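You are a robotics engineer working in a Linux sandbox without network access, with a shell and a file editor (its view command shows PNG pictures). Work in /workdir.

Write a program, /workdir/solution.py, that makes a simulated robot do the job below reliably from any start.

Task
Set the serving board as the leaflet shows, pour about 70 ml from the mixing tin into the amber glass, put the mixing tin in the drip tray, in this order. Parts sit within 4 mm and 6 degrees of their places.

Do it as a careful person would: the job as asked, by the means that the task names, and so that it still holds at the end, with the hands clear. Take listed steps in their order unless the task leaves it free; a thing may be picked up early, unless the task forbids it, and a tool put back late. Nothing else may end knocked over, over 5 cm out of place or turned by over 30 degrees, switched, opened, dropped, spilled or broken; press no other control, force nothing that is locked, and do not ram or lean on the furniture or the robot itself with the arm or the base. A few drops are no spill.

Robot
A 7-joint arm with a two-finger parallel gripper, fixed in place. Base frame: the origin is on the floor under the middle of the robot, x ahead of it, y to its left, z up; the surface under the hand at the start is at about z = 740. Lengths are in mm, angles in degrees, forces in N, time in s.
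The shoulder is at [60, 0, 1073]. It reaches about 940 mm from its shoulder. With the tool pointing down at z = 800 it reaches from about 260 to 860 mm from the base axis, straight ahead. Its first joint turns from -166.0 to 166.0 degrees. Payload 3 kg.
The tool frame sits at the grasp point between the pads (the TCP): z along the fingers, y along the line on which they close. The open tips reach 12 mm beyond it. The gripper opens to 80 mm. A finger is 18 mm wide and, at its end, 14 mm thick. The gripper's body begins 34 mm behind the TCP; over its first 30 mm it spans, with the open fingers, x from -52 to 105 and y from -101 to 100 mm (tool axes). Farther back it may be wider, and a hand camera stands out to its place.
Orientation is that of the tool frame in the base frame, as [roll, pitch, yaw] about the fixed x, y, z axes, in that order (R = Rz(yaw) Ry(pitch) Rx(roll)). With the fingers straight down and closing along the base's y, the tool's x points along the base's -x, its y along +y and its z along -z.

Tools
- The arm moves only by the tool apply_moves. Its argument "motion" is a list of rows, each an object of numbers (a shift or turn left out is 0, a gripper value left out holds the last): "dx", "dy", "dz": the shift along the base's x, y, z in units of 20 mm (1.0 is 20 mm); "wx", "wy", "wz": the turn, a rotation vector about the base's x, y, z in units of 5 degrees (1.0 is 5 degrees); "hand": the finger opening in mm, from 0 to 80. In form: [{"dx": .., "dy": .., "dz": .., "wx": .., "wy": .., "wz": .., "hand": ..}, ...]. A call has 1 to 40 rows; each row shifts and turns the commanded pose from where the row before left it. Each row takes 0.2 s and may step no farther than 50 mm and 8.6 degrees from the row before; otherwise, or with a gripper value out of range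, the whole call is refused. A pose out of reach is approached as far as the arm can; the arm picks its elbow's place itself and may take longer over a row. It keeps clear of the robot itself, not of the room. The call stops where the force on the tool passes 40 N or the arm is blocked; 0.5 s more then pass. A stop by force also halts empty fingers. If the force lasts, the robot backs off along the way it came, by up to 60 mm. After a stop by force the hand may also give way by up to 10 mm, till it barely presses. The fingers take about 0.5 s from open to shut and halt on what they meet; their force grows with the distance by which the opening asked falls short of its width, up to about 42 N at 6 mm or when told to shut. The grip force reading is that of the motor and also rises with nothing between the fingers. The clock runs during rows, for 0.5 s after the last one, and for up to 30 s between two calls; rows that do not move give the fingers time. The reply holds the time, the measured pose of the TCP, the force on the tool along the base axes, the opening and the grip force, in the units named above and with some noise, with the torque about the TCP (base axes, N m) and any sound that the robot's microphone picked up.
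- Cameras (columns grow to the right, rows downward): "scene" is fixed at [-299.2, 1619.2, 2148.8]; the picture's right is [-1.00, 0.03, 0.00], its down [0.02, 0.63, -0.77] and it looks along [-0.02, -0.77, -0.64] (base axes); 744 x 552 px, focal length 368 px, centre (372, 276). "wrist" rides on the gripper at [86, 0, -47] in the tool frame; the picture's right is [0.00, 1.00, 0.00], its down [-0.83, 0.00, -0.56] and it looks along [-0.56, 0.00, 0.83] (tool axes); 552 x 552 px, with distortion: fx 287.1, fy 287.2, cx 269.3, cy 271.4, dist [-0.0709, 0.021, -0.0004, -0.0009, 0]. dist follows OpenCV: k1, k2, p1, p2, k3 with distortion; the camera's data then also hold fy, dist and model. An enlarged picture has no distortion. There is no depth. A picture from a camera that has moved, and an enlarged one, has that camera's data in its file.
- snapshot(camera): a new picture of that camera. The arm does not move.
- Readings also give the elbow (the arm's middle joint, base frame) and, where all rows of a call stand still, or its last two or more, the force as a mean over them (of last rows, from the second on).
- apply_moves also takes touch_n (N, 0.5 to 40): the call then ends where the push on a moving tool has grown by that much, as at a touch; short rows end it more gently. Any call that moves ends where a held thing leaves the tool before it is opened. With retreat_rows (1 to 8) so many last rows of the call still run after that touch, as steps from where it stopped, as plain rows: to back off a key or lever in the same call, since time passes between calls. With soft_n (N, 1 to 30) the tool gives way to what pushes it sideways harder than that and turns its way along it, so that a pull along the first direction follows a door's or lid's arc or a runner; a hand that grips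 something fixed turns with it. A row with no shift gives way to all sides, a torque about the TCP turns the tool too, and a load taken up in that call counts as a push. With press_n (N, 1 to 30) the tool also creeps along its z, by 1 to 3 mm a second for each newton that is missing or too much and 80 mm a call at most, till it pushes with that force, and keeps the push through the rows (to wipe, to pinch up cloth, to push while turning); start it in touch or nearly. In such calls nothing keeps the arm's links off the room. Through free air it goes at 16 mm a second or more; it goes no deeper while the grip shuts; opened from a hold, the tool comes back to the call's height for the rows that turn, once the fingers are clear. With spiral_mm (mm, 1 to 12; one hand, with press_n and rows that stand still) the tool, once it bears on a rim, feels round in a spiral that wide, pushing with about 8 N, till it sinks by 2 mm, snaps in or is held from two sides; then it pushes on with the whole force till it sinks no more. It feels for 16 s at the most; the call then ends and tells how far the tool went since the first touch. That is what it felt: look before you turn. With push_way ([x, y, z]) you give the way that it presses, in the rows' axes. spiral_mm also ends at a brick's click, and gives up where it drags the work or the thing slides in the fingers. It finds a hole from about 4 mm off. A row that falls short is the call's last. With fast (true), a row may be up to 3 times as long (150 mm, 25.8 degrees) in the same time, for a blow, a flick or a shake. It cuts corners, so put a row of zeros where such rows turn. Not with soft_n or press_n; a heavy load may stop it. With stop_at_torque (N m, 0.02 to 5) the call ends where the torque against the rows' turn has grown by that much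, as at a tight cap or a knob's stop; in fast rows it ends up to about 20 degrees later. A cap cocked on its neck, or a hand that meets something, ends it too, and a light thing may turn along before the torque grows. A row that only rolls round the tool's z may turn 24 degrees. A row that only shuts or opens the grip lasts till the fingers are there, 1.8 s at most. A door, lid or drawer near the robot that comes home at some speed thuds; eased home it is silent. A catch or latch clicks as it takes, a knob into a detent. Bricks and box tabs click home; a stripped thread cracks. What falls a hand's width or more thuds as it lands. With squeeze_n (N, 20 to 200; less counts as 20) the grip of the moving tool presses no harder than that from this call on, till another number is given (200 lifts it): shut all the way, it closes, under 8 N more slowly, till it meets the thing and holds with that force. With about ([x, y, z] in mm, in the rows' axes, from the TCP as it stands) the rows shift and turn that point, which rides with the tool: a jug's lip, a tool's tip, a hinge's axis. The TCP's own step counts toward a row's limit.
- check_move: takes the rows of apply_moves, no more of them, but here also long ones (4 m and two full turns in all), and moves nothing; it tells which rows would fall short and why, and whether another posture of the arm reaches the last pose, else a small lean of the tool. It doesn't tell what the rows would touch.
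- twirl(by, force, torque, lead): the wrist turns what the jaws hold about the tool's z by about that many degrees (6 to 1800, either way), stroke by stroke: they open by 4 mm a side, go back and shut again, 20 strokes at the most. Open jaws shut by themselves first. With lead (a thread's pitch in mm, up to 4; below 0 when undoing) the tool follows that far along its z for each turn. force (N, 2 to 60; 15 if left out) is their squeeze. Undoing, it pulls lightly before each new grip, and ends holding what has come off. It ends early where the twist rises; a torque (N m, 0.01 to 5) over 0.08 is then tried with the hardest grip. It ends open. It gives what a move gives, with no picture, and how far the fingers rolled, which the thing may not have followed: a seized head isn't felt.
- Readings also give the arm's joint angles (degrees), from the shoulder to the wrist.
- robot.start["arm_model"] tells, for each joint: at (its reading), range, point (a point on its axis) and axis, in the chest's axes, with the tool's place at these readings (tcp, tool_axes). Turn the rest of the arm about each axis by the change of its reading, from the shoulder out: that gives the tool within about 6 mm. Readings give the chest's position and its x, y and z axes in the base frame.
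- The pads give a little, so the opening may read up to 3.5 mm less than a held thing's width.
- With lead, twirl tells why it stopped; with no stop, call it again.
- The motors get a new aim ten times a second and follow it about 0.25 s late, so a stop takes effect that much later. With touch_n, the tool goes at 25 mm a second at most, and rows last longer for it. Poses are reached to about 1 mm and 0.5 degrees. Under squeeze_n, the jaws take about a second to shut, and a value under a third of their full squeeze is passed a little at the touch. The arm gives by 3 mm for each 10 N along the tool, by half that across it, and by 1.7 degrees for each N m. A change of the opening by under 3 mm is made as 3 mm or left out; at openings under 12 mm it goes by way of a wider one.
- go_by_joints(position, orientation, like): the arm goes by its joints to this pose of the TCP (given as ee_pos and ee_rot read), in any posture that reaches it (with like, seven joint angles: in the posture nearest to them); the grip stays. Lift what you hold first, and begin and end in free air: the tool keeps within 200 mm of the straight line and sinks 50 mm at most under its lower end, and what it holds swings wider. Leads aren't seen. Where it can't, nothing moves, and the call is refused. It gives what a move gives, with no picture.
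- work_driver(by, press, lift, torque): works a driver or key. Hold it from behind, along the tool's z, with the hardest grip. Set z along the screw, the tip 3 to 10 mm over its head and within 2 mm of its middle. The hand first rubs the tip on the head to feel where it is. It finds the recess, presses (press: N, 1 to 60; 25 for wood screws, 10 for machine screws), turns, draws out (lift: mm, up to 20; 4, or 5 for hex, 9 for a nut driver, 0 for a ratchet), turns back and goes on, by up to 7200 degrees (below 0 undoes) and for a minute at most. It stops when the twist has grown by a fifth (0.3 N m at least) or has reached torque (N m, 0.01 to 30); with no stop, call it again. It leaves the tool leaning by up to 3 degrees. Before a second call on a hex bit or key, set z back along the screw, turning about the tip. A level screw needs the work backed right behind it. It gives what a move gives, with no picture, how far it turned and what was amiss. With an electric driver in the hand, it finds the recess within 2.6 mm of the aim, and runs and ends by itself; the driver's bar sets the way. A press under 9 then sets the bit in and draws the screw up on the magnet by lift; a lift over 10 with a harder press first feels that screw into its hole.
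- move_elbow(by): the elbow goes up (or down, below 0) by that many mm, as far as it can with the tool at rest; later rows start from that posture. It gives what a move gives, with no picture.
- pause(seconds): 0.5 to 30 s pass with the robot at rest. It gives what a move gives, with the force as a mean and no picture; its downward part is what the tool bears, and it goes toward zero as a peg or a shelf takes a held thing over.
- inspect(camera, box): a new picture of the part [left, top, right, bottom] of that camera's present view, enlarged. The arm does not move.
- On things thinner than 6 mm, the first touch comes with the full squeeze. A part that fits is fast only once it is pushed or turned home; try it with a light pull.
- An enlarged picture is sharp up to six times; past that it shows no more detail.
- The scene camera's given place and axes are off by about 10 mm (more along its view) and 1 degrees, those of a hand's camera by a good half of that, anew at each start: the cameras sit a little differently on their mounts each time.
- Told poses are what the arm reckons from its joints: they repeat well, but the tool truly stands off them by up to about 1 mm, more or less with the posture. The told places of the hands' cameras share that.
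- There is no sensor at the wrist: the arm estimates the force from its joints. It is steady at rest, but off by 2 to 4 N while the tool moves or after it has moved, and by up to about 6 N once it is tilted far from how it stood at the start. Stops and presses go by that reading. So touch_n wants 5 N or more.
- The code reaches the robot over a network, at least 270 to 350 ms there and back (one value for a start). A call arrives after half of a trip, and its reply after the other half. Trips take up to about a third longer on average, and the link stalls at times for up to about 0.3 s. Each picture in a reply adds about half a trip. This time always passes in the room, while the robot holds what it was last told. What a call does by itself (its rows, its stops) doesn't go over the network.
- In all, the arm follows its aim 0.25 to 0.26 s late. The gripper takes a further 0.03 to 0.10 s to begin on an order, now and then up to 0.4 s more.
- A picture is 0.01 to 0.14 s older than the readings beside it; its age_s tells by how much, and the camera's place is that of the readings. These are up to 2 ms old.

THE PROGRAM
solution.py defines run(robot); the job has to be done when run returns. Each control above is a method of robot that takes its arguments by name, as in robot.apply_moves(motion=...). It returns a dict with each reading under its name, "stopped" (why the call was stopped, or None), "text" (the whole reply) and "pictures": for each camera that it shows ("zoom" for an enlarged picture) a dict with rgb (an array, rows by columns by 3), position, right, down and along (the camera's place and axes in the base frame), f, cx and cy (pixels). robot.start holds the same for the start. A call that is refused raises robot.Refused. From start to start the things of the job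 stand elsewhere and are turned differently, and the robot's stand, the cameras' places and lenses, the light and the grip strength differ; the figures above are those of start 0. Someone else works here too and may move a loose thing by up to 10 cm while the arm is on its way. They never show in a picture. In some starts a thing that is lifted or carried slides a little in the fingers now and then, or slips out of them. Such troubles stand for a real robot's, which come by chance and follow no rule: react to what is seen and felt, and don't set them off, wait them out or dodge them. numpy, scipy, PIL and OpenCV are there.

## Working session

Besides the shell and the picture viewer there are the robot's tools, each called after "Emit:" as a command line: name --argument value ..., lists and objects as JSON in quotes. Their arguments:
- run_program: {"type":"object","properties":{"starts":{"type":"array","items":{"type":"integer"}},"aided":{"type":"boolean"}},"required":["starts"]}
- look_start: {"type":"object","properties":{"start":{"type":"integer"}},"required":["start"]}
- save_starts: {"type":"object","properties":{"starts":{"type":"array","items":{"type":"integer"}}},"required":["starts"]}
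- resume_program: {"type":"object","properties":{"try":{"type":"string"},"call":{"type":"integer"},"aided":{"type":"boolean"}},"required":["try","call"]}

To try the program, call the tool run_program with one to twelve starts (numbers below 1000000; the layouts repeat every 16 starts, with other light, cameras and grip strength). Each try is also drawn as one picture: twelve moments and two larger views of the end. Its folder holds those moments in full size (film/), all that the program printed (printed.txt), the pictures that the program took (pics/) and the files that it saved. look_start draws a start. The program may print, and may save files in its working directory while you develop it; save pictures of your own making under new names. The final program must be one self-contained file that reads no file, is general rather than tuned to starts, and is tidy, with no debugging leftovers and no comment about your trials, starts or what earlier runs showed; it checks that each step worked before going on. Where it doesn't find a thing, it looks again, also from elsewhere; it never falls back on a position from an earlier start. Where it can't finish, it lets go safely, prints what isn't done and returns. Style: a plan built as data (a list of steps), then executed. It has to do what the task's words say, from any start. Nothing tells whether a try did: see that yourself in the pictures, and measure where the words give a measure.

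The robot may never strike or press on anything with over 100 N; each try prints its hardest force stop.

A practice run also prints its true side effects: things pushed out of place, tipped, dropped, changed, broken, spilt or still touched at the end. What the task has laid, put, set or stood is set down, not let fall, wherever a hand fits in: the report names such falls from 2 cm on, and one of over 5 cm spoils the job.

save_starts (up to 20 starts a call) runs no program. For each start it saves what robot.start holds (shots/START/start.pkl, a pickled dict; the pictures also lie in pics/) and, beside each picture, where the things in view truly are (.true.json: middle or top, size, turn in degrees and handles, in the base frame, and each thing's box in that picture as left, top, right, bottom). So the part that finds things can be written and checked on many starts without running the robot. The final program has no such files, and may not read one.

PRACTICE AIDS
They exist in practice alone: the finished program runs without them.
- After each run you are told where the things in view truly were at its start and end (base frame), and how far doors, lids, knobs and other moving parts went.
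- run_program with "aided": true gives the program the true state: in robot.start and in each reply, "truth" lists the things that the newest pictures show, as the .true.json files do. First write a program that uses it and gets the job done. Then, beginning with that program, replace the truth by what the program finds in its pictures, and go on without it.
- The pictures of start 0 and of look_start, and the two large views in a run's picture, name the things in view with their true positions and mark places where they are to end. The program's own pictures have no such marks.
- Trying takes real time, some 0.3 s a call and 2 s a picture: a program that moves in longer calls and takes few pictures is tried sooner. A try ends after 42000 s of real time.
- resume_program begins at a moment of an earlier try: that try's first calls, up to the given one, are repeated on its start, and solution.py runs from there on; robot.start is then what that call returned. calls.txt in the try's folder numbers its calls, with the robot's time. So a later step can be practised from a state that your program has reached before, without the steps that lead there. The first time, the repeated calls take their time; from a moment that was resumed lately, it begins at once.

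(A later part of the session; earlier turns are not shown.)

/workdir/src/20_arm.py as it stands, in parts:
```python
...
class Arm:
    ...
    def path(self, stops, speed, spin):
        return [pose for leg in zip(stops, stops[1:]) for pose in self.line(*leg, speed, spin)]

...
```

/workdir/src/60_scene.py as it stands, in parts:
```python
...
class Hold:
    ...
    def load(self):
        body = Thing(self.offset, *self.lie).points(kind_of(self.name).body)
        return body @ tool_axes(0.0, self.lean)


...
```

```bash
cd /workdir; cat src/70_skills.py
```

```text
# ---------------------------------------------------------------------------------------------
# Taking, setting down and pouring
# ---------------------------------------------------------------------------------------------

@dataclass(frozen=True)
class Grip:
    """The openings on the way to a thing, asked for on it and read on it, how far below its top
    the pads reach, and how far past its place it may be pushed when it is set down."""
    wide: float
    shut: float
    width: float
    reach: float
    push: float = 3.0


GRIPS = {"soda glass": Grip(78.0, 0.0, 57.5, 32.0), "amber glass": Grip(78.0, 0.0, 57.5, 32.0),
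         "mixing tin": Grip(78.0, 0.0, 53.3, 32.0), "strainer": Grip(76.0, 0.0, 58.0, 12.5),
         "ice block": Grip(44.0, 0.0, 28.1, 18.0), "lime": Grip(68.0, 50.7, 49.8, 9.5, 0.0)}
LEANS, SLANTS = np.arange(-30.0, 41.0, 10.0), np.arange(-36.0, 37.0, 8.0)
SIDE_LEAN, SIDE_OFFSET, SIDE_APPROACH = 70.0, (4.0, 0.0, 55.0), 30.0
SIDE_TURNS = (-120.0, -105.0, -90.0, -75.0, -60.0, -45.0, 70.0, 85.0, 100.0, 115.0, 130.0)
UNFIT = -7.0
CARRY, GENTLY = dict(speed=200.0, spin=40.0), dict(speed=120.0, spin=25.0)
# The lip stays this far short of the strainer's middle, the tin this far over its rim, and this much
# liquid stays in the tin over what a level surface at the lip would leave.
LIP_SHORT, LIP_GAP, CLING = 9.0, 6.0, 17.0


def grip_of(name):
    return GRIPS[name.rstrip(" 0123456789")]


def pad_drop(lean):
    """How far the lowest corner of a pad lies under the TCP."""
    return TIP * np.cos(np.radians(lean)) + PAD_HALF_WIDTH * abs(np.sin(np.radians(lean)))


def top_holds(name):
    """Holds from above, as deep as the pads may reach and the gripper's body allows."""
    radians = np.radians(LEANS)
    room = (28 - kind_of(name).radius * abs(np.sin(radians))) / np.cos(radians)
    depths = np.minimum(grip_of(name).reach - pad_drop(LEANS), room)
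    return [Hold(name, lean, depth * UP) for lean, depth in zip(LEANS, depths)]


def stand_off(pose):
    """From where the hand comes to a grip at this pose, once it is down at its height."""
    return pose.shifted(-SIDE_APPROACH * (pose.lean > 58) * level(pose.heading))


class Pouring:
    """The tin's poses over the strainer's mouth, as low as the tin and the hand can go."""
    ROLLS = np.arange(1.0, 91.0, 3.0)

    def __init__(self, hold, mouth):
        self.hold, self.mouth, needs = hold, mouth, []
        skin = np.vstack([hold.load, HAND_SKIN, finger_skin(2 * TIN)])
        for pose in (self.lip_at_mouth(0.0, roll) for roll in self.ROLLS):
            x, y, z = (pose.point + skin @ pose.axes.T - mouth).T
            beside = np.maximum(np.hypot(x, y) - STRAINER - 3, 0)
            needs.append((LIP_GAP - beside ** 3 / 3 - z).max())
        self.lifts = (needs - 2.5 * abs(self.ROLLS - self.ROLLS[:, None])).max(1)

    def lip_at_mouth(self, heading, roll):
        pose, way = self.hold.pose_for(self.mouth, heading, roll=roll), np.copysign(90 - SKEW, -roll)
        lip = self.hold.frame(pose.axes) @ (TIN * level(way))
        return pose.shifted(-LIP_SHORT * level(heading + way) - lip)

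    def pose(self, heading, roll):
        lift = np.interp(abs(roll), self.ROLLS, self.lifts)
        return self.lip_at_mouth(heading, roll).shifted(lift * UP)


class Planner:
    """Chooses holds and poses that the arm reaches with ease and that leave the hand room."""

    def __init__(self, scene):
        self.scene, self.linkage, self.tried = scene, scene.arm.linkage, []

    def turn(self, pose):
        return wrap(pose.heading - self.linkage.bearing(pose.point))

    def poses(self, hold, thing):
        """The poses in which the hand has this hold on the thing where it is."""
        if hold.makeshift:
            return [hold.pose_for(thing.top, thing.yaw - hold.lie[0])]
        if thing.tilt:
            return [hold.pose_for(thing.top, thing.yaw, thing.tilt),
                    hold.pose_for(thing.top, thing.yaw + 180, -thing.tilt)]
        headings = thing.yaw + np.arange(0.0, 360.0, kind_of(hold.name).period or 15.0)
        if hold.sideways:
            headings = self.linkage.bearing(thing.top) + np.array(SIDE_TURNS)
        return [hold.pose_for(thing.top, heading) for heading in headings]

    def rate(self, name, groups, *without):
        """Rates groups of poses, all of one size."""
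        poses, room = sum(groups, []), self.scene.room(name, *without)
        rating = rate_poses(self.linkage, room, poses, grip_of(name).wide)
        if poses[0].lean > 58:
            behind = [stand_off(pose) for pose in poses]
            rating = np.minimum(rating, rate_poses(self.linkage, room, behind, grip_of(name).wide))
        else:
            rating -= [0.05 * abs(p.lean - 10) + 2 * (p.lean < -5) - 0.003 * abs(self.turn(p))
                       for p in poses]
        return (rating - self.worn(poses)).reshape(len(groups), -1)

    def worn(self, poses):
        """What poses lose for being like those that have been tried in this step."""
        return [3.0 * sum(apart(p.point, old.point) < 20 and abs(wrap(p.heading - old.heading)) < 40
                          for old in self.tried) for p in poses]

    def under(self, thing):
        """The trays that the thing is in."""
        return [tray for tray in FLOORS.keys() & self.scene.things.keys() - {"board"}
                if self.scene.within(tray, thing.top)]

    def top_grip(self, name, goal, onto=None, *without):
        """The rating, hold and pose of the grip from above that suits the goal too."""
        holds = top_holds(name)
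        picks = [self.poses(hold, self.scene[name]) for hold in holds]
        picking = self.rate(name, picks, *self.under(self.scene[name]), *without)
        putting = self.rate(name, [self.poses(hold, goal) for hold in holds], onto, *without)
        rating = np.minimum(picking.max(1), putting.max(1))
        best = rating.argmax()
        return rating[best], holds[best], picks[best][picking[best].argmax()]

    def makeshift_grip(self, name, *without):
        """The rating, hold and pose of the best grip at a slant, for a block or a toppled thing."""
        thing = self.scene[name]
        ways = list(itertools.product(range(0, 360, 180 if thing.tilt else 90), SLANTS, LEANS))
        holds = [Hold(name, lean, 4 * UP + 6 * bool(thing.tilt) * level(side + slant),
                      (side + slant, thing.tilt)) for side, slant, lean in ways]
        picks = [self.poses(hold, thing) for hold in holds]
        rating = self.rate(name, picks, *self.under(thing), *without)[:, 0]
        best = np.argmax(rating - [0.15 * abs(slant) for _, slant, _ in ways])
        return rating[best], holds[best], picks[best][0]

    def best_grip(self, step, *without):
        """The best grip on any thing that would do for the step; a makeshift one only at need."""
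        scene, goal = self.scene, step.goal(self.scene)
        names = [name for name in scene.things if name.rstrip(" 0123456789") == step.name]
        plans = [self.top_grip(name, goal, step.onto, *without) for name in names or [step.name]]
        if all(rating < 0 for rating, *_ in plans):
            others = [self.makeshift_grip(name, *without) for name in names
                      if scene[name].tilt or kind_of(name).period]
            plans += [(min(rating - 2, 0), hold, pose) for rating, hold, pose in others]
        return max(plans, key=lambda plan: plan[0])

    def roomy(self, name, places):
        """Those of the places at which the thing could be taken well."""
        groups = [[pose for hold in top_holds(name)[::2] for pose in self.poses(hold, place)]
                  for place in places]
        return [place for place, rating in zip(places, self.rate(name, groups)) if rating.max() > 8]

    def put_down(self, goals, *onto):
        """The rating, goal and pose that are best for the thing in the hand."""
        hold, here = self.scene.hold, self.scene.arm.pose
        groups = [self.poses(hold, goal) for goal in goals]
        rating = self.rate(hold.name, groups, *onto)
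        if hold.sideways:
            rating[:, np.sign(SIDE_TURNS) != np.sign(self.turn(here))] = -np.inf
        liking = rating - 0.5 * np.sqrt(np.arange(len(goals)))[:, None]
        row, column = np.unravel_index(liking.argmax(), rating.shape)
        return rating[row, column], goals[row], groups[row][column]

    def pours(self, hold):
        """For each way that the hand may point: the rating, heading and side of the best pour."""
        mouth, room = self.scene["strainer"].top, self.scene.room(hold.name, "amber glass", "strainer")
        ways = list(itertools.product(np.arange(-130.0, 131.0, 10.0), (-1, 1)))
        bearing, rolls = self.linkage.bearing(mouth), (1.0, 25.0, 45.0, 56.0, 66.0, 76.0, 86.0)
        pouring = Pouring(hold, mouth)
        poses = [pouring.pose(bearing + turn, side * roll) for turn, side in ways for roll in rolls]
        ratings = rate_poses(self.linkage, room, poses, 2 * TIN, hold.load)
        ratings = ratings.reshape(-1, len(rolls)).min(1)
        return {way: max((rating, bearing + turn, side) for rating, (turn, side) in zip(ratings, ways)
                         if turn * way > 0) for way in (-1, 1)}

    def side_grip(self, places):
        """The rating, place and pose that are best for taking the tin from the side to pour."""
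        hold = Hold("mixing tin", SIDE_LEAN, np.array(SIDE_OFFSET))
        groups, pours = [self.poses(hold, place) for place in places], self.pours(hold)
        rating = self.rate(hold.name, groups)
        rating = np.minimum(rating, [pours[np.sign(turn)][0] for turn in SIDE_TURNS]) + rating / 100
        row, column = np.unravel_index(rating.argmax(), rating.shape)
        return rating[row, column], places[row], hold, groups[row][column]


class Worker:
    """Carries out the steps, and checks each part of them."""

    def __init__(self, robot):
        self.arm = Arm(robot)
        self.scene = Scene(self.arm)
        self.planner = Planner(self.scene)
        self.origin, self.first_volume = None, None

    def pace(self):
        return GENTLY if self.scene.hold and self.scene.hold.name == "mixing tin" else CARRY

    def come_over(self, pose):
        self.planner.tried.append(pose)
        self.arm.travel(pose.raised_to(TRAVEL_HEIGHT), **self.pace())
        self.scene.check_neighbours()

    def rise(self):
        pose = self.arm.pose
        if not self.scene.hold and pose.point[2] < TABLE + TIN_HEIGHT:
            pose = stand_off(pose)
        self.arm.move(pose, pose.raised_to(max(TRAVEL_HEIGHT, pose.point[2])), **self.pace())

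    def holds_on(self):
        """Whether the thing is still in the hand. A soft thing cannot be felt there."""
        grip = grip_of(self.scene.hold.name)
        return self.scene.check_hold() if grip.shut else self.arm.opening > 0.7 * grip.width

    def see_hold(self):
        """Notes how the thing sits in the hand. Ice only has to be there, as it is let fall."""
        name = self.scene.hold.name
        if not self.holds_on():
            raise Trouble(f"the {name} has left the hand")
        if not (grip_of(name).shut or name.startswith("ice") or self.scene.hold.makeshift):
            self.scene.check_hold()

    def let_go(self):
        scene, name = self.scene, self.scene.hold.name
        scene.things[name], scene.hold = scene.held(), None
        self.arm.grip(grip_of(name).wide)

    def take(self, hold, planned):
        """Looks closely at a thing, grips it, lifts it a little and makes sure of the hold."""
        arm, scene, name, grip = self.arm, self.scene, hold.name, grip_of(hold.name)
        thought, hover = scene[name], stand_off(planned)
        peak = scene.hull(name)[:, 2].max()
        arm.grip(grip.wide)
        self.come_over(hover)
        arm.move(hover.raised_to(peak + max(45, 105 - (hover.axes @ CAMERA_AT)[2])))
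        thing = scene.examine(name)
        period = 360.0 if thing.tilt else kind_of(name).period
        turn = wrap(thing.yaw - thought.yaw, period) if period else 0.0
        if apart(thing.top, thought.top) > 9 or abs(thing.tilt - thought.tilt) + abs(turn) > 12:
            raise Trouble(f"the {name} has shifted")
        pose = hold.pose_for(thing.top, planned.heading + turn, hold.lean - planned.lean)
        arm.settle(stand_off(pose).raised_to(peak + 24))
        if apart(scene.confirm(name, scene.picture(thing.top, 100.0)).top, thing.top) > 5:
            raise Trouble(f"the {name} has shifted")
        if arm.feel_down(pose.point[2]) or (hold.sideways and arm.feel_to(pose)):
            raise Trouble(f"the hand met something on its way to the {name}")
        arm.settle(pose)
        (arm.pinch if grip.shut else arm.grip)(grip.shut)
        if abs(arm.opening - grip.width) > (12 if hold.makeshift else 3):
            arm.grip(grip.wide)
            raise Trouble(f"the fingers did not close well on the {name}")
        scene.hold, self.origin, depth = hold, scene.things.pop(name), hold.offset[2]
        arm.move(pose.shifted(45 * UP), **GENTLY)
        self.see_hold()
        if depth - hold.offset[2] > 0.5 * grip.reach:
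            arm.feel_down(pose.point[2])
            self.let_go()
            raise Trouble(f"the {name} has slid too far in the fingers")

    def lower(self, goal, heading):
        """Lowers the held thing till it bears, and lets go once it is down at the goal."""
        arm, scene, name = self.arm, self.scene, self.scene.hold.name
        pose = scene.hold.pose_for(goal.top, heading)

        def short():
            return scene.held().top[2] - goal.top[2]

        arm.settle(pose.shifted(30 * UP))
        arm.feel_down(pose.point[2] - grip_of(name).push, step=2.5)
        if short() > 3:
            self.see_hold()
        if short() > 5 and name.endswith("glass"):
            arm.press_down(force=8.0, spiral=4.0)
        if short() > 5:
            raise Missing(f"the {name} does not go down to its place")
        self.let_go()
        scene[name].top[2] = goal.top[2]

    def spots(self, name, near):
        """Free places on the table for a thing, the nearest first."""
        spots = sorted(self.scene.free_spots(name), key=lambda spot: apart(spot, near))
        if not spots:
            raise Trouble(f"there is no free place for the {name}")
        kind, hold = kind_of(name), self.scene.hold
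        height, tilt = kind.toppled if hold and hold.lie[1] else (kind.height, 0.0)
        return [Thing(spot + height * UP, 50.0 * count, tilt) for count, spot in enumerate(spots)]

    def set_aside(self, places=None):
        """Sets the held thing down by feel; at or near where it was, unless places are given."""
        arm, name = self.arm, self.scene.hold.name
        places = places or [self.origin][bool(self.origin.tilt):] + self.spots(name, self.origin.top)
        rating, _, pose = self.planner.put_down(places[:160], *self.planner.under(places[0]))
        if rating < UNFIT:
            raise Trouble(f"the hand has no room to set the {name} down")
        arm.travel(pose.raised_to(TRAVEL_HEIGHT), **self.pace())
        arm.move(pose.shifted(35 * UP), **self.pace())
        arm.feel_down(pose.point[2] - 2 * grip_of(name).push, step=2.5)
        self.let_go()
        self.rise()

    def move_tin_clear(self, *busy):
        """Stands the tin where it is easy to take from the side, and far from the busy places."""
        spots = self.spots("mixing tin", self.scene["board"].top)[:240]
        for berth in (150.0, 120.0, 90.0, 0.0):
            far = [spot for spot in spots if all(apart(spot.top, at) >= berth for at in busy)]
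            rating, place, *_ = self.planner.side_grip(far[::1 + len(far) // 80] or spots[-1:])
            if rating > 3:
                break
        self.take(*self.planner.top_grip("mixing tin", place)[1:])
        self.set_aside([place])

    def shift(self, hold, pose):
        """Takes a thing as it can be taken, and lays it where there is room for a proper grip."""
        self.take(hold, pose)
        self.set_aside(self.planner.roomy(hold.name, self.spots(hold.name, self.origin.top)[:120]))

    def fetch(self, step):
        """Sees to it that the hand holds the step's thing in a way that suits its goal."""
        scene, planner, goal = self.scene, self.planner, step.goal(self.scene)
        if scene.hold:
            if (scene.hold.name.startswith(step.name) and not scene.hold.makeshift
                    and planner.put_down([goal], step.onto)[0] > 3):
                return
            self.set_aside()
        for _ in range(3):
            rating, hold, pose = planner.best_grip(step)
            if rating < 3 and planner.best_grip(step, "mixing tin")[0] > rating + 3:
                waiting = scene.things.keys() - scene.placed.keys() - {*FLOORS, "mixing tin"}
                self.move_tin_clear(goal.top, *(scene[name].top for name in waiting))
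            elif rating < UNFIT:
                break
            elif hold.makeshift:
                self.shift(hold, pose)
            else:
                return self.take(hold, pose)
        raise Missing(f"the hand has no room for the {step.name}")

    def aim(self, step):
        """Brings the held thing over its goal and looks at both. Gives the hand's heading."""
        scene, kind = self.scene, kind_of(step.name)
        _, goal, pose = self.planner.put_down([step.goal(scene)], step.onto)
        self.come_over(pose)
        self.arm.move(pose.shifted(160 * UP), **self.pace())
        self.see_hold()
        if not scene.hold.sideways:
            view = scene.picture(goal.top - kind.height * UP, 2 * kind_of(step.onto).radius + 40)
            scene.things[step.onto] = scene.confirm(step.onto, view)
        return pose.heading

    def look_down_on(self, point):
        """Brings the camera straight above the point, with the hand turned little."""
        here, linkage = self.arm.pose, self.arm.linkage
        poses = [Pose(at_height(point, TRAVEL_HEIGHT), here.heading + turn, lean)
                 for turn in sorted(range(-150, 181, 30), key=abs) for lean in (20.0, 34.0, 5.0)]
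        poses = [pose.shifted(-pose.axes @ CAMERA_AT * [1, 1, 0]) for pose in poses]
        rating = np.minimum(linkage.solve(*columns_of(poses))[0], 8) - self.planner.worn(poses)
        pose = poses[rating.argmax()]
        self.arm.travel(pose)
        self.planner.tried.append(pose)

    def put(self, step):
        scene = self.scene
        self.fetch(step)
        heading = self.aim(step)
        self.lower(step.goal(scene), heading)
        self.rise()
        self.look_down_on(scene[step.name].top)
        if step.onto in FLOORS:
            view = scene.picture(scene[step.onto].top, 2 * kind_of(step.onto).radius + 40)
            scene.things[step.onto] = scene.confirm(step.onto, view)
        view = scene.picture(scene[step.name].top, 110.0)
        seen, goal = scene.confirm(step.name, view, rise=True), step.goal(scene)
        scene.things[step.name] = scene.confirm(step.name, view)
        if apart(seen.top, goal.top) > 3.5 or abs(seen.top[2] - goal.top[2]) > 7:
            raise Missing(f"the {step.name} stands off its place")
        scene.placed[step.name] = step

    def drop(self, step):
        """Lets an ice block into a glass from just above the rim, as the fingers do not fit in."""
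        arm, scene = self.arm, self.scene
        self.fetch(step)
        heading = self.aim(step)
        pose = scene.hold.pose_for(step.goal(scene).top, heading)
        pose = pose.raised_to(scene[step.onto].top[2] + pad_drop(pose.lean) + 2.5)
        arm.settle(pose.shifted(30 * UP))
        if arm.feel_down(pose.point[2]):
            raise Missing(f"the ice block does not pass the rim of the {step.onto}")
        arm.settle(pose)
        self.see_hold()
        name = scene.hold.name
        self.let_go()
        del scene.things[name]
        scene.ice_left -= 1

    def see_ice(self, step):
        """Makes sure that the stack of ice in a glass has the height that it should."""
        scene, aside = self.scene, np.arange(-9.0, 9.1, 0.5)
        self.look_down_on(step.goal(scene).top)
        view = scene.picture(step.goal(scene).top, 80.0)
        poses = spread(step.goal(scene).row, aside, aside, 0, np.arange(-45.0, 45.0, 3.0), 0)
        scores = ICE_FROM_ABOVE.line_score([view], poses, 0.4)
        if scores.max() < 0.62:
            raise Trouble(f"the top ice block is not seen in the {step.onto}")

    def take_tin_from_side(self):
        if self.scene.hold:
            self.set_aside()
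        rating, _, hold, pose = self.planner.side_grip([self.scene["mixing tin"]])
        if rating < 7:
            self.move_tin_clear()
            rating, _, hold, pose = self.planner.side_grip([self.scene["mixing tin"]])
        if rating < 0:
            raise Missing("the hand has no room to pour with the mixing tin")
        self.take(hold, pose)

    def volume_in_tin(self):
        self.arm.wait(1.0)
        self.see_hold()
        tin = self.scene.held()
        return volume_seen(self.scene.picture(tin.top - 15 * UP, 90.0).hidden_by([]), tin)

    def tip(self, heading, side, volume, keep):
        """Rolls the tin over the strainer till it would keep that much, and back upright."""
        arm, scene = self.arm, self.scene
        first, last = tilt_keeping(volume) - 6, tilt_keeping(keep)

        def poses(tilts):
            pouring = Pouring(scene.hold, scene["strainer"].top)
            return [pouring.pose(heading, side * max(tilt, 1e-3)) for tilt in tilts]

        def eased(start, end, rows):
            return start + (end - start) * (1 - np.cos(np.linspace(0, np.pi, rows + 1)[1:])) / 2

        arm.travel(poses([0.0])[0], **GENTLY)
        stopped = arm.follow(poses(eased(0.0, first, 16)))
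        if not stopped and scene.check_hold():
            flow = np.linspace(first, last, 2 + int((last - first) / 1.2))
            stopped = arm.follow(poses([*flow, *[last] * 10, *eased(last, 0.0, 19)]))
        if abs(arm.pose.roll) > 1:
            arm.follow(poses(eased(abs(arm.pose.roll), 0.0, 19)))
            raise Trouble(f"the pour was broken off ({stopped or 'the tin is not seen well'})")

    def pour(self, step):
        scene = self.scene
        if not (scene.hold and scene.hold.sideways):
            self.take_tin_from_side()
        volume = self.volume_in_tin()
        self.first_volume = self.first_volume or volume
        wanted = max(self.first_volume - step.volume, 0.0)
        keep = wanted - CLING
        _, heading, side = self.planner.pours(scene.hold)[np.sign(self.planner.turn(self.arm.pose))]
        for _ in range(3):
            if volume < wanted + 4:
                print(f"Poured {self.first_volume - volume:.0f} ml.")
                return
            self.tip(heading, side, volume, keep)
            volume = self.volume_in_tin()
            keep -= volume - wanted
        raise Trouble("too little comes out of the tin")

    def recover(self, survey):
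        """Brings the hand back to a safe height, and looks at the table anew if that is asked."""
        arm, scene = self.arm, self.scene
        if scene.hold:
            arm.wait(0.6)
            if not self.holds_on():
                arm.grip(grip_of(scene.hold.name).wide)
                scene.things[scene.hold.name], scene.hold = self.origin, None
        self.rise()
        if survey:
            if scene.hold:
                self.set_aside()
            scene.survey()
```

```bash
cd /workdir; cat src/80_plan.py dev/hooks.py dev/mk.sh
```

```text
# ---------------------------------------------------------------------------------------------
# The plan
# ---------------------------------------------------------------------------------------------

@dataclass(frozen=True)
class Step:
    """`skill` is done with the thing `name`, whose top is to end at `at` from the top of `onto`."""
    words: str
    skill: object
    name: str
    onto: str
    at: tuple = (0.0, 0.0, 0.0)
    volume: float = 0.0

    def goal(self, scene):
        return Thing(scene[self.onto].points(self.at), scene["board"].yaw)


def into_recess(name, recess):
    at = (*RECESSES[recess][0], KINDS[name].height - RECESS_DEPTH)
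    return Step(f"the {name} in the {recess}", Worker.put, name, "board", at)


def ice_into(name):
    steps = []
    for count in (1, 2, 3):
        steps += [Step(f"ice block {count} into the {name}", Worker.drop, "ice block", name,
                       (0.0, 0.0, GRIPS["ice block"].reach + 2.5)),
                  Step(f"a stack of {count} in the {name}", Worker.see_ice, "ice block", name,
                       (0.0, 0.0, GLASS_FLOOR + count * ICE - GLASS_HEIGHT))]
    return steps


PLAN = [
    into_recess("soda glass", "end recess"),
    into_recess("amber glass", "middle recess"),
    *ice_into("amber glass"),
    *ice_into("soda glass"),
    into_recess("lime", "small recess"),
    Step("the strainer on the amber glass", Worker.put, "strainer", "amber glass",
         (0.0, 0.0, STRAINER_BAND)),
    Step("70 ml in the amber glass", Worker.pour, "mixing tin", "strainer", volume=70.0),
    Step("the mixing tin in the drip tray", Worker.put, "mixing tin", "drip tray",
         (0.0, 0.0, TIN_HEIGHT + TRAY_FLOOR - DRIP_TRAY_HEIGHT)),
]
ATTEMPTS = 8


def carry_out(worker, step, refused):
    """Tries a step till it has worked. Tells whether it has."""
    worker.planner.tried.clear()
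    troubled, unsure = False, not worker.scene.things
    for _ in range(ATTEMPTS):
        try:
            if troubled or unsure:
                worker.recover(unsure)
            unsure = False
            step.skill(worker, step)
            return True
        except (Trouble, refused) as trouble:
            print(f"Trouble with {step.words}: {trouble}.")
            troubled, unsure = True, unsure or isinstance(trouble, Missing)
    return False


def run(robot):
    worker = Worker(robot)
    for count, step in enumerate(PLAN):
        if not carry_out(worker, step, robot.Refused):
            try:
                worker.recover(False)
                if worker.scene.hold:
                    worker.set_aside()
            except (Trouble, robot.Refused) as trouble:
                print(f"Trouble with letting go: {trouble}.")
            print("Not done: " + "; ".join(step.words for step in PLAN[count:]) + ".")
            return
        print(f"Done: {step.words}.")


# ---- practice hooks ----
import pickle as _pk, time as _tm, traceback as _tb
_NAMES={'serving board':'board','garnish lime':'lime','cone strainer':'strainer'}
_LOG=[]; _ST={'truth':[], 't':0, 'tag':'', 'n':0}
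np.set_printoptions(precision=1,suppress=True,linewidth=200)
def _true(name,near):
    base=name.rstrip(' 0123456789'); c=[t for t in _ST['truth'] if _NAMES.get(t['name'],t['name'])==base and 'centre' in t]
    return min(c,key=lambda t:np.linalg.norm(np.array(t['centre'])-near)) if c else None
def _cmp(name,thing):
    mid=kind_of(name).middle(thing); t=_true(name,mid)
    return '' if t is None else f" err {mid-t['centre']} yaw {wrap(thing.yaw-t['yaw'],90):.0f} tilt {t['tilt']}"
def _say(*a): print(f"   [{_ST['t']:.0f}|{_ST['n']}]",*a,flush=True)
class _Proxy:
    def __init__(s,r): s.r=r; s.start=r.start; s.Refused=r.Refused
    def __getattr__(s,k):
        f=getattr(s.r,k)
        def g(**kw):
            r=f(**kw); _ST['n']+=1; _ST['truth']=r.get('truth',_ST['truth']); _ST['t']=r.get('t',_ST['t']); _ST['last']=r
            if k=='go_by_joints': _say('joints',np.round(_ST.get('j',[0]*7)),np.round(r['joint angles']),np.round(np.subtract(r['ee_pos'],kw['position']),1))
            _ST['j']=r.get('joint angles',_ST.get('j'))
            if r.get('stopped'): _say('stopped:',r['stopped'][8:60],r.get('contact_force'),r.get('ee_pos'))
            if r.get('sound'): _say('sound',r['sound'])
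            return r
        return g
def _wrap(cls,name,after=None,before=None):
    f=getattr(cls,name)
    def g(self,*a,**k):
        old=_ST['tag']; _ST['tag']=name if name!='picture' else old
        if before: before(self,*a,**k)
        try: r=f(self,*a,**k)
        finally: _ST['tag']=old
        if after: after(self,r,*a,**k)
        return r
    setattr(cls,name,g)
def _pic(s,v,*a,**k):
    p=dict(list(_ST['last']['pictures'].values())[-1]); p['rgb']=cv2.imencode('.jpg',p['rgb'],[cv2.IMWRITE_JPEG_QUALITY,97,cv2.IMWRITE_JPEG_SAMPLING_FACTOR,cv2.IMWRITE_JPEG_SAMPLING_FACTOR_444])[1]
    _LOG.append(dict(tag=_ST['tag'],n=_ST['n'],t=_ST['t'],pic=p,hiding=v.hiding,mount=s.mount,truth=_ST['truth'],reading={k:x for k,x in s.arm.reading.items() if k not in('pictures','truth')},
        things={k:t.row for k,t in s.things.items()},hold=s.hold and (s.hold.name,s.hold.lean,s.hold.offset.copy(),s.held().row)))
_wrap(Scene,'picture',_pic)
_wrap(Scene,'survey',lambda s,r:_say('survey mount',s.mount,{k[:3]+k[-2:]:round(t.score,2) for k,t in s.things.items()}))
_wrap(Scene,'examine',lambda s,r,n:_say('examine',n,f'{s[n].score:.2f}',s[n].row,_cmp(n,s[n])))
_wrap(Scene,'confirm',lambda s,r,n,v,**k:_say('confirm',n,f'{r.score:.2f}',r.row,_cmp(n,r)))
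_wrap(Scene,'check_hold',lambda s,r:_say('hold',r,s.hold.offset,round(s.hold.lean,1),'op',s.arm.opening,s.arm.reading['gripper_force'],'top',s.held().top,_cmp(s.hold.name,s.held())))
_wrap(Scene,'check_neighbours')
_wrap(Worker,'take',before=lambda w,h,p:_say('take',h.name,h.offset,'lean',round(p.lean),'turn',round(w.planner.turn(p)),'lie',h.lie))
_wrap(Worker,'volume_in_tin',lambda w,r:_say('volume',round(r,1)))
_wrap(Worker,'tip',before=lambda w,h,s,v,k:_say('tip turn',round(wrap(h-w.arm.linkage.bearing(w.scene['strainer'].top))),s,round(tilt_keeping(v),1),round(tilt_keeping(k),1)))
_wrap(Worker,'put')
_wrap(Arm,'pinch',lambda a,r,o:_say('pinch',a.opening,a.reading['gripper_force']))
def _ice(w,r,step):
    g=_true(step.onto,w.scene[step.onto].top); b=w.scene['board']
    if g: _say('ice',[(list(np.round((np.array(t['centre'])-g['centre'])@turned(b.yaw,0.).T,1).tolist()),round(wrap(t['yaw']-b.yaw,90)),t['tilt']) for t in _ST['truth'] if t['name']=='ice block' and apart(t['centre'],g['centre'])<25])
_wrap(Worker,'see_ice',_ice); _wrap(Worker,'drop')
_wrap(Worker,'let_go',before=lambda w:_say('release',w.scene.held().top,_cmp(w.scene.hold.name,w.scene.held()),'j',np.round(w.arm.reading['joint angles'][:3])))
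PLAN=[replace(s,skill=getattr(Worker,s.skill.__name__)) for s in PLAN]
_wrap(Worker,'__init__',lambda w,r,robot:_ST.update(w=w))
_run=run
def _side_views(w):
    G=w.scene['amber glass'].top; K=w.arm.linkage; _ST['tag']='glass side'; n=0
    for da in (180,130,230,90,270):
        hd=K.bearing(G)+da; p=Pose(G+UP*110+250*level(hd)-tool_axes(hd,-20.)@CAMERA_AT,hd,-20.)
        if n<3 and K.ease([p,p.raised_to(1050)])>3: w.arm.travel(p); w.scene.picture(G-UP*85,130.); n+=1
    w.rise()
def run(robot):
    global PLAN
    PLAN=[s for i,s in enumerate(PLAN) if i in STEPS]
    try:
        _run(_Proxy(robot))
        if 16 in STEPS and not _ST['w'].scene.hold: _side_views(_ST['w'])
    except Exception: _tb.print_exc(); print(_tb.format_exc())
    finally: _pk.dump(_LOG,open('log.pkl','wb'))
#!/bin/bash
# mk.sh            -> clean solution ; mk.sh 'range(12)' [extra.py] -> with hooks
cd /workdir; cat src/*.py > solution.py
if [ -n "$1" ]; then cat dev/hooks.py $2 >> solution.py; echo "STEPS=list($1)" >> solution.py; fi
python -m py_compile solution.py && wc -l solution.py
```

```bash
cd /workdir; for s in 0 1 3 7 21 27; do echo "== $s"; grep -E "\] ice |Trouble|stopped|sound" runs/017_start$s/printed.txt | grep -v "touch\|grown" | cut -c1-220; done
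```

```text
== 0
   [99|41] stopped: in row 14: the force on the tool changed by as much  [-0.2, -1.6, 1.4] [638.0, 258.9, 873.1]
   [153|68] stopped: in row 14: the force on the tool changed by as much  [-0.9, -0.5, -0.3] [645.3, 159.7, 874.5]
   [206|100] ice [([-1.0, 0.1, -44.0], -2, 0)]
   [251|129] ice [([-1.0, 0.1, -44.0], -2, 0), ([-1.0, 0.1, -15.0], -1, 0)]
Trouble with ice block 3 into the amber glass: the ice block 5 is not where it was.
   [376|186] ice [([-0.1, -1.0, 14.0], -1, 0), ([-1.0, 0.1, -44.0], -2, 0), ([-1.0, 0.1, -15.0], -1, 0)]
   [426|215] ice [([0.0, 0.0, -44.0], -1, 0)]
   [468|243] ice [([-3.1, -1.8, -15.0], -2, 0), ([-1.0, 0.1, -44.0], -1, 0)]
   [510|271] ice [([-3.1, -1.8, -15.0], -2, 0), ([-0.1, -2.0, 14.0], 0, 0), ([-1.0, 0.1, -44.0], -1, 0)]
   [606|322] stopped: in row 17: the force on the tool changed by as much  [1.0, -0.5, -1.4] [519.1, 205.2, 846.6]
   [654|348] stopped: in row 14: the force on the tool changed by as much  [0.1, -2.8, 1.6] [645.5, 159.3, 908.6]
   [738|384] stopped: in row 17: the force on the tool changed by as much  [-1.3, -0.7, 6.7] [517.1, 207.8, 811.2]
   [786|409] stopped: in row 14: the force on the tool changed by as much  [0.1, -1.2, 1.6] [797.7, 36.3, 849.1]
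== 1
   [105|43] stopped: in row 14: the force on the tool changed by as much  [-0.8, -0.3, -2.7] [243.0, 555.4, 874.8]
   [150|73] stopped: in row 13: the force on the tool changed by as much  [-0.5, -0.3, -2.0] [314.3, 486.9, 874.4]
   [205|106] ice [([-0.7, -0.7, -44.0], 0, 0)]
   [246|133] ice [([0.0, 0.0, -44.0], 0, 0), ([-0.7, -0.7, -15.0], 0, 0)]
   [287|160] ice [([0.0, 0.0, -44.0], 0, 0), ([0.0, 0.0, -15.0], 0, 0), ([1.4, -0.0, 14.0], -1, 0)]
   [327|187] ice [([2.1, 0.7, -44.0], 0, 0)]
Trouble with ice block 2 into the soda glass: the ice block 5 is not where it was.
   [436|237] ice [([2.0, -6.4, -15.0], 0, 0), ([2.1, 0.7, -44.0], 1, 0)]
   [473|263] ice [([2.0, -5.0, -15.0], 0, 0), ([2.1, 0.7, -44.0], 1, 0), ([-0.6, 6.4, 14.0], 1, 3)]
   [560|319] stopped: in row 14: the force on the tool changed by as much  [0.2, 0.8, 1.0] [314.3, 487.2, 907.6]
   [648|358] stopped: in row 14: the force on the tool changed by as much  [1.8, -2.3, 0.1] [531.3, 376.1, 813.8]
Trouble with the mixing tin in the drip tray: the mixing tin stands off its place.
   [746|405] stopped: in row 14: the force on the tool changed by as much  [-1.0, -0.3, -0.4] [536.7, 378.4, 850.5]
== 3
   [108|47] stopped: in row 14: the force on the tool changed by as much  [0.2, 1.4, 0.2] [298.5, 668.2, 879.2]
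   [156|76] stopped: in row 13: the force on the tool changed by as much  [-0.2, -0.1, -0.3] [370.7, 597.9, 874.7]
   [210|109] ice [([-1.4, 1.4, -44.0], 0, 0)]
   [255|136] ice [([1.3, -4.3, -15.0], 1, 0), ([-1.4, 1.4, -44.0], 0, 0)]
   [297|163] ice [([1.3, -4.3, -15.0], 1, 0), ([-1.4, 1.4, -44.0], 0, 0), ([1.4, 1.4, 14.0], 0, 0)]
   [338|189] ice [([0.7, 0.7, -44.0], 0, 0)]
   [383|216] ice [([0.1, 4.2, -15.0], 17, 0), ([0.7, 0.7, -44.0], 0, 0)]
   [438|245] ice [([0.8, 4.9, -15.0], 17, 0), ([0.0, 1.4, -44.0], 0, 0), ([2.8, -0.1, 14.0], 0, 0)]
   [458|258] stopped: in row 1: the held thing left the tool; the commande [-0.1, 2.6, -3.7] [540.0, 472.8, 779.4]
Trouble with the lime in the small recess: a move ended early (stopped in row 1: the held thing left the tool; the commanded pose is now the measured one).
   [525|294] stopped: in row 14: the force on the tool changed by as much  [0.7, 1.1, -0.6] [370.0, 598.6, 906.9]
   [573|317] stopped: in row 17: the force on the tool changed by as much  [0.7, 0.4, -1.7] [257.9, 536.2, 847.9]
   [652|351] stopped: in row 16: the force on the tool changed by as much  [1.6, 1.5, 0.7] [253.3, 537.6, 807.4]
== 7
   [104|46] stopped: in row 13: the force on the tool changed by as much  [-0.6, -1.7, 1.7] [258.5, 541.9, 875.1]
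   [142|72] stopped: in row 14: the force on the tool changed by as much  [-0.8, -0.2, 1.6] [329.0, 470.9, 873.7]
   [206|107] ice [([2.8, 1.4, -44.0], -2, 0)]
   [252|135] ice [([1.4, 1.4, -15.0], 3, 0), ([2.8, 1.4, -44.0], -2, 0)]
   [293|164] ice [([1.4, 1.4, -15.0], 3, 0), ([-0.0, 1.4, 14.0], 0, 0), ([2.8, 1.4, -44.0], -2, 0)]
   [336|191] ice [([-4.2, -1.4, -44.0], 10, 0)]
   [378|218] ice [([-3.5, -0.7, -44.0], 10, 0), ([1.4, 0.0, -15.0], -2, 0)]
   [414|245] ice [([-3.5, -0.7, -44.0], 10, 0), ([2.8, 1.4, -15.0], -2, 0), ([2.8, 1.4, 14.0], -1, 0)]
   [501|300] stopped: in row 14: the force on the tool changed by as much  [-1.0, 0.0, 0.3] [330.4, 469.9, 908.8]
   [583|336] stopped: in row 14: the arm was blocked (forearm on something [2.1, -2.6, -2.3] [504.5, 293.3, 850.5]
Trouble with the mixing tin in the drip tray: a move ended early (stopped in row 14: the arm was blocked (forearm on something outside); the commanded pose is now the measured one).
   [599|341] stopped: in row 16: the force on the tool changed by as much  [1.9, -3.6, -1.8] [503.1, 293.4, 810.2]
   [640|364] stopped: in row 14: the force on the tool changed by as much  [-0.6, -2.6, 1.4] [596.3, 419.3, 849.6]
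== 21
   [217|111] ice [([0.0, 0.0, -44.0], -1, 0)]
   [262|140] ice [([2.2, 0.6, -15.0], 1, 0), ([0.0, 0.0, -44.0], 0, 0)]
   [303|165] ice [([2.2, 0.6, -15.0], 1, 0), ([0.0, 0.0, -44.0], 0, 0), ([-0.6, 2.2, 14.0], -1, 0)]
   [356|193] ice [([-1.5, -1.3, -44.0], 10, 0)]
   [416|219] ice [([-1.5, -1.3, -44.0], 10, 0), ([1.4, -0.1, -15.0], -1, 0)]
   [462|238] stopped: in row 17: the force on the tool changed by as much  [-1.5, 0.6, 0.4] [99.4, 621.7, 764.3]
Trouble with ice block 3 into the soda glass: the ice block 0 has shifted.
   [535|274] ice [([2.8, -0.1, -44.0], 10, 0), ([5.0, 0.5, -15.0], 0, 0), ([-5.7, -1.1, 14.0], -1, 0)]
   [620|326] stopped: in row 14: the force on the tool changed by as much  [-0.4, -0.3, 0.2] [285.0, 634.1, 908.3]
   [665|348] stopped: in row 17: the force on the tool changed by as much  [-0.4, 0.2, -2.0] [243.8, 500.8, 846.5]
   [746|383] stopped: in row 16: the force on the tool changed by as much  [-1.2, 2.0, 0.0] [239.6, 501.5, 810.0]
== 27
   [103|44] stopped: in row 14: the force on the tool changed by as much  [1.4, -1.4, 3.7] [232.5, 467.9, 873.8]
   [144|71] stopped: in row 14: the force on the tool changed by as much  [2.9, 1.1, 4.1] [307.1, 401.8, 874.9]
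   [193|102] ice [([0.8, 0.7, -44.0], 0, 0)]
   [237|129] ice [([0.8, 0.7, -15.0], 0, 0), ([0.8, 0.7, -44.0], 0, 0)]
   [274|152] ice [([0.8, 2.1, 14.0], 0, 0), ([0.8, 2.1, -15.0], 0, 0), ([0.8, 0.7, -44.0], 0, 0)]
   [315|179] ice [([0.0, 0.0, -44.0], 0, 0)]
   [359|206] ice [([0.0, 0.0, -44.0], 0, 0), ([2.8, -0.2, -15.0], 0, 0)]
   [399|235] ice [([0.7, -0.8, -44.0], 0, 0), ([2.8, -0.2, -15.0], 0, 0), ([1.4, -0.1, 14.0], 0, 0)]
   [448|254] stopped: in row 17: the force on the tool changed by as much  [2.5, -0.9, 1.5] [289.3, 627.6, 846.4]
   [536|309] stopped: in row 14: the force on the tool changed by as much  [0.7, 1.0, 3.2] [307.9, 401.4, 908.5]
   [624|344] stopped: in row 17: the force on the tool changed by as much  [-1.2, 1.5, 2.1] [285.7, 627.9, 810.1]
   [674|369] stopped: in row 14: the force on the tool changed by as much  [0.7, 0.7, 3.7] [551.8, 325.1, 851.2]
```

```bash
cd /workdir; sed -n 1,200p runs/017_start21/printed.txt | grep -n -A28 "Done: the amber glass in" | cut -c1-200; ls runs/017_start21; cat dev/pics.py
```

```text
25:Done: the amber glass in the middle recess.
26-   [170|83] take ice block 2 [0. 0. 6.] lean 0 turn -145 lie (0.0, 0.0)
27-   [182|86] joints [ 72.  35.  25.  74. -14.  74. -28.] [ 88.  33.   2.  75.  -1.  73. -35.] [ 0.  -0.1 -0.4]
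28-   [185|89] examine ice block 2 1.33 [ 59.1 719.1 773.   39.    0. ]  err [0.1 0.1 0.5] yaw -0 tilt 0
29-   [189|93] confirm ice block 2 1.01 [ 58.6 717.6 773.   45.7   0. ]  err [-0.4 -1.4  0.5] yaw 7 tilt 0
30-   [203|101] confirm amber glass 1.27 [285.6 634.4 892.  152.8   0. ]  err [0.6 0.4 0. ] yaw 26 tilt 0
31-   [213|108] release [285.5 633.4 913.1]  err [ 0.5  0.4 -0.4] yaw 1 tilt 0 j [70. 32.  0.]
32-Done: ice block 1 into the amber glass.
33-   [217|111] ice [([0.0, 0.0, -44.0], -1, 0)]
34-Done: a stack of 1 in the amber glass.
35-   [217|111] take ice block 4 [0.  0.  4.6] lean 10 turn -55 lie (0.0, 0.0)
36-   [227|116] examine ice block 4 1.37 [ 21.5 765.9 773.   38.1   0. ]  err [ 0.5 -0.1  0.5] yaw -1 tilt 0
37-   [231|120] confirm ice block 4 1.26 [ 21.1 765.9 773.   36.4   0. ]  err [ 0.1 -0.1  0.5] yaw -3 tilt 0
38-   [248|130] confirm amber glass 1.30 [285.5 634.4 892.  152.8   0. ]  err [0.5 0.4 0. ] yaw 26 tilt 0
39-   [258|137] release [285.2 635.3 912.8]  err [ 0.2  0.3 -0.7] yaw -0 tilt 0 j [73. 34. -1.]
40-Done: ice block 2 into the amber glass.
41-   [262|140] ice [([2.2, 0.6, -15.0], 1, 0), ([0.0, 0.0, -44.0], 0, 0)]
42-Done: a stack of 2 in the amber glass.
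43-   [262|140] take ice block 5 [0.  0.  4.6] lean 10 turn -51 lie (0.0, 0.0)
44-   [272|145] examine ice block 5 1.45 [ 68.5 803.3 773.   38.5   0. ]  err [0.5 0.3 0.5] yaw -0 tilt 0
45-   [275|148] confirm ice block 5 1.46 [ 68.6 803.4 773.   39.    0. ]  err [0.6 0.4 0.5] yaw -0 tilt 0
46-   [290|156] confirm amber glass 1.27 [285.7 634.4 892.  152.8   0. ]  err [0.7 0.4 0. ] yaw 26 tilt 0
47-   [299|162] release [286.  634.4 912.1]  err [-0.   0.4  0.6] yaw -0 tilt 0 j [73. 34. -0.]
48-Done: ice block 3 into the amber glass.
49-   [303|165] ice [([2.2, 0.6, -15.0], 1, 0), ([0.0, 0.0, -44.0], 0, 0), ([-0.6, 2.2, 14.0], -1, 0)]
50-Done: a stack of 3 in the amber glass.
51-   [303|165] take ice block 1 [0.  0.  3.1] lean 30 turn -50 lie (0.0, 0.0)
52-   [312|170] examine ice block 1 1.46 [105.9 756.7 773.   38.6   0. ]  err [-0.1 -0.3  0.5] yaw -0 tilt 0
53-   [316|174] confirm ice block 1 1.39 [105.6 756.6 773.   39.    0. ]  err [-0.4 -0.4  0.5] yaw 0 tilt 0
calls.txt
film
film.png
log.pkl
pics
printed.txt
solution.py
import sys; sys.path.insert(0,'/workdir/dev')
from lib import *
def rec_view(r):
    p=dict(r['pic']); p['rgb']=cv2.imdecode(p['rgb'],1); return View(p,r['hiding'],r['mount'])
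def draw(v,thing,kind,col):
    im=v.rgb
    for u in v.pixels(thing.points(np.vstack(kind.lines)[:,:3])): cv2.circle(im,(int(round(u[0]*4)),int(round(u[1]*4))),6,col,-1,cv2.LINE_AA,2)
def thing_of(row): return Thing(np.array(row[:3]),row[3],row[4])
if __name__=='__main__':
    ims=[]
    for a in sys.argv[1:]:
        n,ns=a.split(':'); log=load(n)
        for r in log:
            if str(r['n']) in ns.split(',') or r['tag'] in ns.split(','):
                v=rec_view(r); v.rgb=v.rgb.copy(); v.rgb[v.clear==0]//=2
                if r['hold'] and r['tag']=='check_hold': draw(v,thing_of(r['hold'][3]),kind_of(r['hold'][0]),(255,0,255))
                im=cv2.resize(v.rgb,(400,400),interpolation=cv2.INTER_AREA); cv2.putText(im,f"{n[4:]} {r['n']} {r['tag']}",(4,14),0,.5,(0,255,255)); ims.append(im)
    grid(ims[:16],4); print(len(ims))
```

View /workdir/runs/017_start21/film.png

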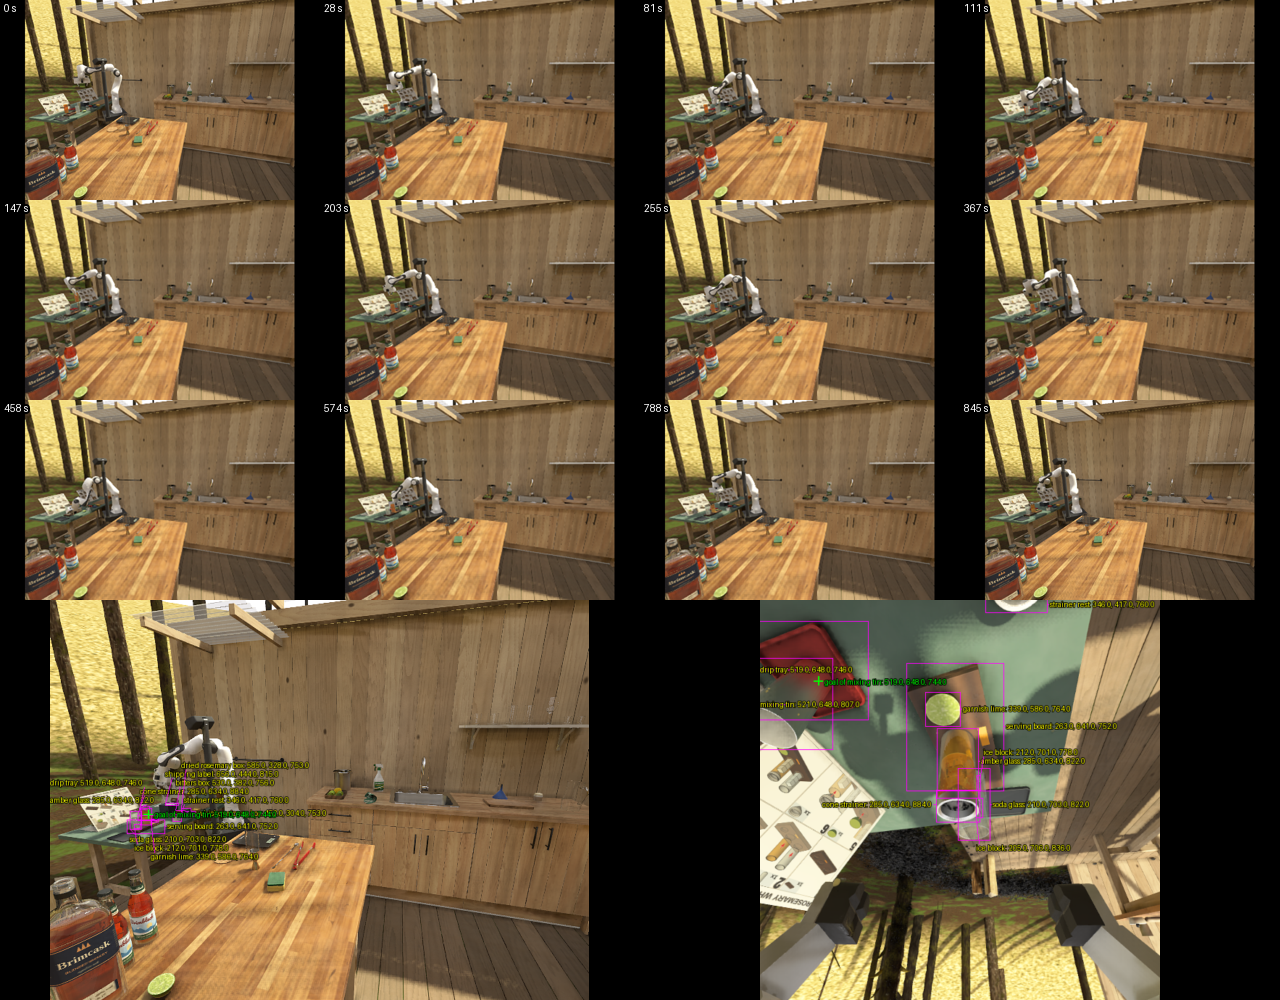

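```bash
cd /workdir; ls . dev start0/pics; python - <<'E'
import json
t=json.load(open('shots/0/pics/000_scene.true.json')) if __import__('os').path.exists('shots/0/pics/000_scene.true.json') else None
print(json.dumps(t)[:3500])
E
ls shots/0 shots/0/pics
```

```text
.:
__pycache__
dev
pics
runs
shots
solution.py
src
start0

dev:
cal0.py
cal1.py
cams.py
carve_test.py
cat.py
collect.py
data.py
ed.py
exam.py
find2.py
find3.py
find_test.py
fing.pkl
fing0.py
fing1.py
fing2.py
fing3.py
glassvol.py
hand.py
hold0.py
hold1.py
hold2.py
hooks.py
ice0.py
ice1.py
lev3.py
lib.py
m0.png
m1.png
m2.png
m3.png
meas.py
meas2.py
mech.py
mech2.py
mech3.py
mk.sh
mont.py
pics.py
plan_test.py
replay.py
rim.py
show.py
t1.py
truth.py
v.png
v1.png
v2.png
v3.png

start0/pics:
000_scene.json
000_scene.png
000_wrist.json
000_wrist.png
{"time_s": 0.0, "things": [{"name": "serving board", "centre": [634.0, 179.0, 752.0], "size": [260.0, 105.0, 24.0], "yaw": -86.0, "tilt": 0, "foot_top_z": [740.0, 764.0], "box": [170, 295, 205, 333]}, {"name": "amber glass", "centre": [755.0, 392.0, 810.0], "size": [58.0, 58.0, 140.0], "yaw": -177.0, "tilt": 0, "foot_top_z": [740.0, 880.0], "box": [131, 322, 155, 351]}, {"name": "soda glass", "centre": [752.0, 201.0, 810.0], "size": [58.0, 58.0, 140.0], "yaw": -73.0, "tilt": 0, "foot_top_z": [740.0, 880.0], "box": [149, 295, 171, 321]}, {"name": "ice block", "centre": [478.0, 461.0, 758.0], "size": [29.0, 29.0, 29.0], "yaw": -104.0, "tilt": 0, "foot_top_z": [744.0, 773.0], "box": [196, 349, 205, 358]}, {"name": "ice block", "centre": [463.0, 403.0, 758.0], "size": [29.0, 29.0, 29.0], "yaw": -104.0, "tilt": 0, "foot_top_z": [744.0, 773.0], "box": [203, 340, 212, 348]}, {"name": "ice block", "centre": [536.0, 447.0, 758.0], "size": [29.0, 29.0, 29.0], "yaw": -104.0, "tilt":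 0, "foot_top_z": [744.0, 773.0], "box": [184, 347, 194, 356]}, {"name": "ice block", "centre": [522.0, 389.0, 758.0], "size": [29.0, 29.0, 29.0], "yaw": -104.0, "tilt": 0, "foot_top_z": [744.0, 773.0], "box": [192, 338, 201, 346]}, {"name": "ice block", "centre": [594.0, 433.0, 758.0], "size": [29.0, 29.0, 29.0], "yaw": -104.0, "tilt": 0, "foot_top_z": [744.0, 773.0], "box": [173, 345, 183, 354]}, {"name": "ice block", "centre": [580.0, 374.0, 758.0], "size": [29.0, 29.0, 29.0], "yaw": -104.0, "tilt": 0, "foot_top_z": [744.0, 773.0], "box": [181, 336, 190, 344]}, {"name": "cone strainer", "centre": [482.0, -71.0, 758.0], "size": [59.0, 58.0, 45.0], "yaw": 7.0, "tilt": 51, "foot_top_z": [712.0, 804.0], "box": [223, 276, 234, 283]}, {"name": "garnish lime", "centre": [449.0, 139.0, 752.0], "size": [52.0, 52.0, 23.0], "yaw": 168.0, "tilt": 0, "foot_top_z": [740.0, 763.0], "box": [220, 302, 230, 310]}, {"name": "mixing tin", "centre": [564.0, -85.0, 803.0], "size": [56.0, 56.0, 125.0], "yaw": 4.0, "tilt": 0, "foot_top_z": [740.0, 865.0], "box": [206, 263, 221, 285]}, {"name": "serve drips", "top": [797.0, 37.0, 744.0], "size": [102.0, 102.0], "yaw": 173.0}]}
shots/0:
pics
start.pkl

shots/0/pics:
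000_scene.json
000_scene.png
000_scene.true.json
000_wrist.json
000_wrist.png
000_wrist.true.json
```

```bash
cd /workdir; ls pics | head -30; ls runs | head -30; ls runs/001*/pics runs/002*/pics runs/003*/pics 2>/dev/null | head -60
```

```text
002_start0
003_start0
004_start0
005_start0
006_start1
007_start1
008_start1
009_start0
009_start2
009_start3
009_start7
010_start17
010_start20
010_start21
010_start22
010_start24
010_start25
010_start26
010_start27
010_start28
010_start29
010_start30
010_start31
011_start17
011_start31
012_start17
012_start19
012_start20
012_start21
012_start26
runs/002_start0/pics:
000_scene.json
000_scene.png
000_wrist.json
000_wrist.png
002_wrist.json
002_wrist.png
003_zoom.json
003_zoom.png
008_wrist.json
008_wrist.png
009_zoom.json
009_zoom.png
012_wrist.json
012_wrist.png
013_zoom.json
013_zoom.png
015_wrist.json
015_wrist.png
016_zoom.json
016_zoom.png
019_wrist.json
019_wrist.png
020_zoom.json
020_zoom.png
023_wrist.json
023_wrist.png
024_zoom.json
024_zoom.png

runs/003_start0/pics:
000_scene.json
000_scene.png
000_wrist.json
000_wrist.png
002_wrist.json
002_wrist.png
005_wrist.json
005_wrist.png
```

```bash
cd /workdir; python - <<'E'
import cv2,glob,numpy as np
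fs=sorted(glob.glob('runs/00[2345]_start0/pics/*zoom.png'))
print(len(fs))
ims=[]
for f in fs[:30]:
    im=cv2.resize(cv2.imread(f),(220,220)); cv2.putText(im,f[5:8]+f[-13:-9],(2,12),0,.45,(0,255,255)); ims.append(im)
while len(ims)%6: ims.append(np.zeros((220,220,3),np.uint8))
cv2.imwrite('dev/v.png',np.vstack([np.hstack(ims[i:i+6]) for i in range(0,len(ims),6)]))
E
```

```text
30
```

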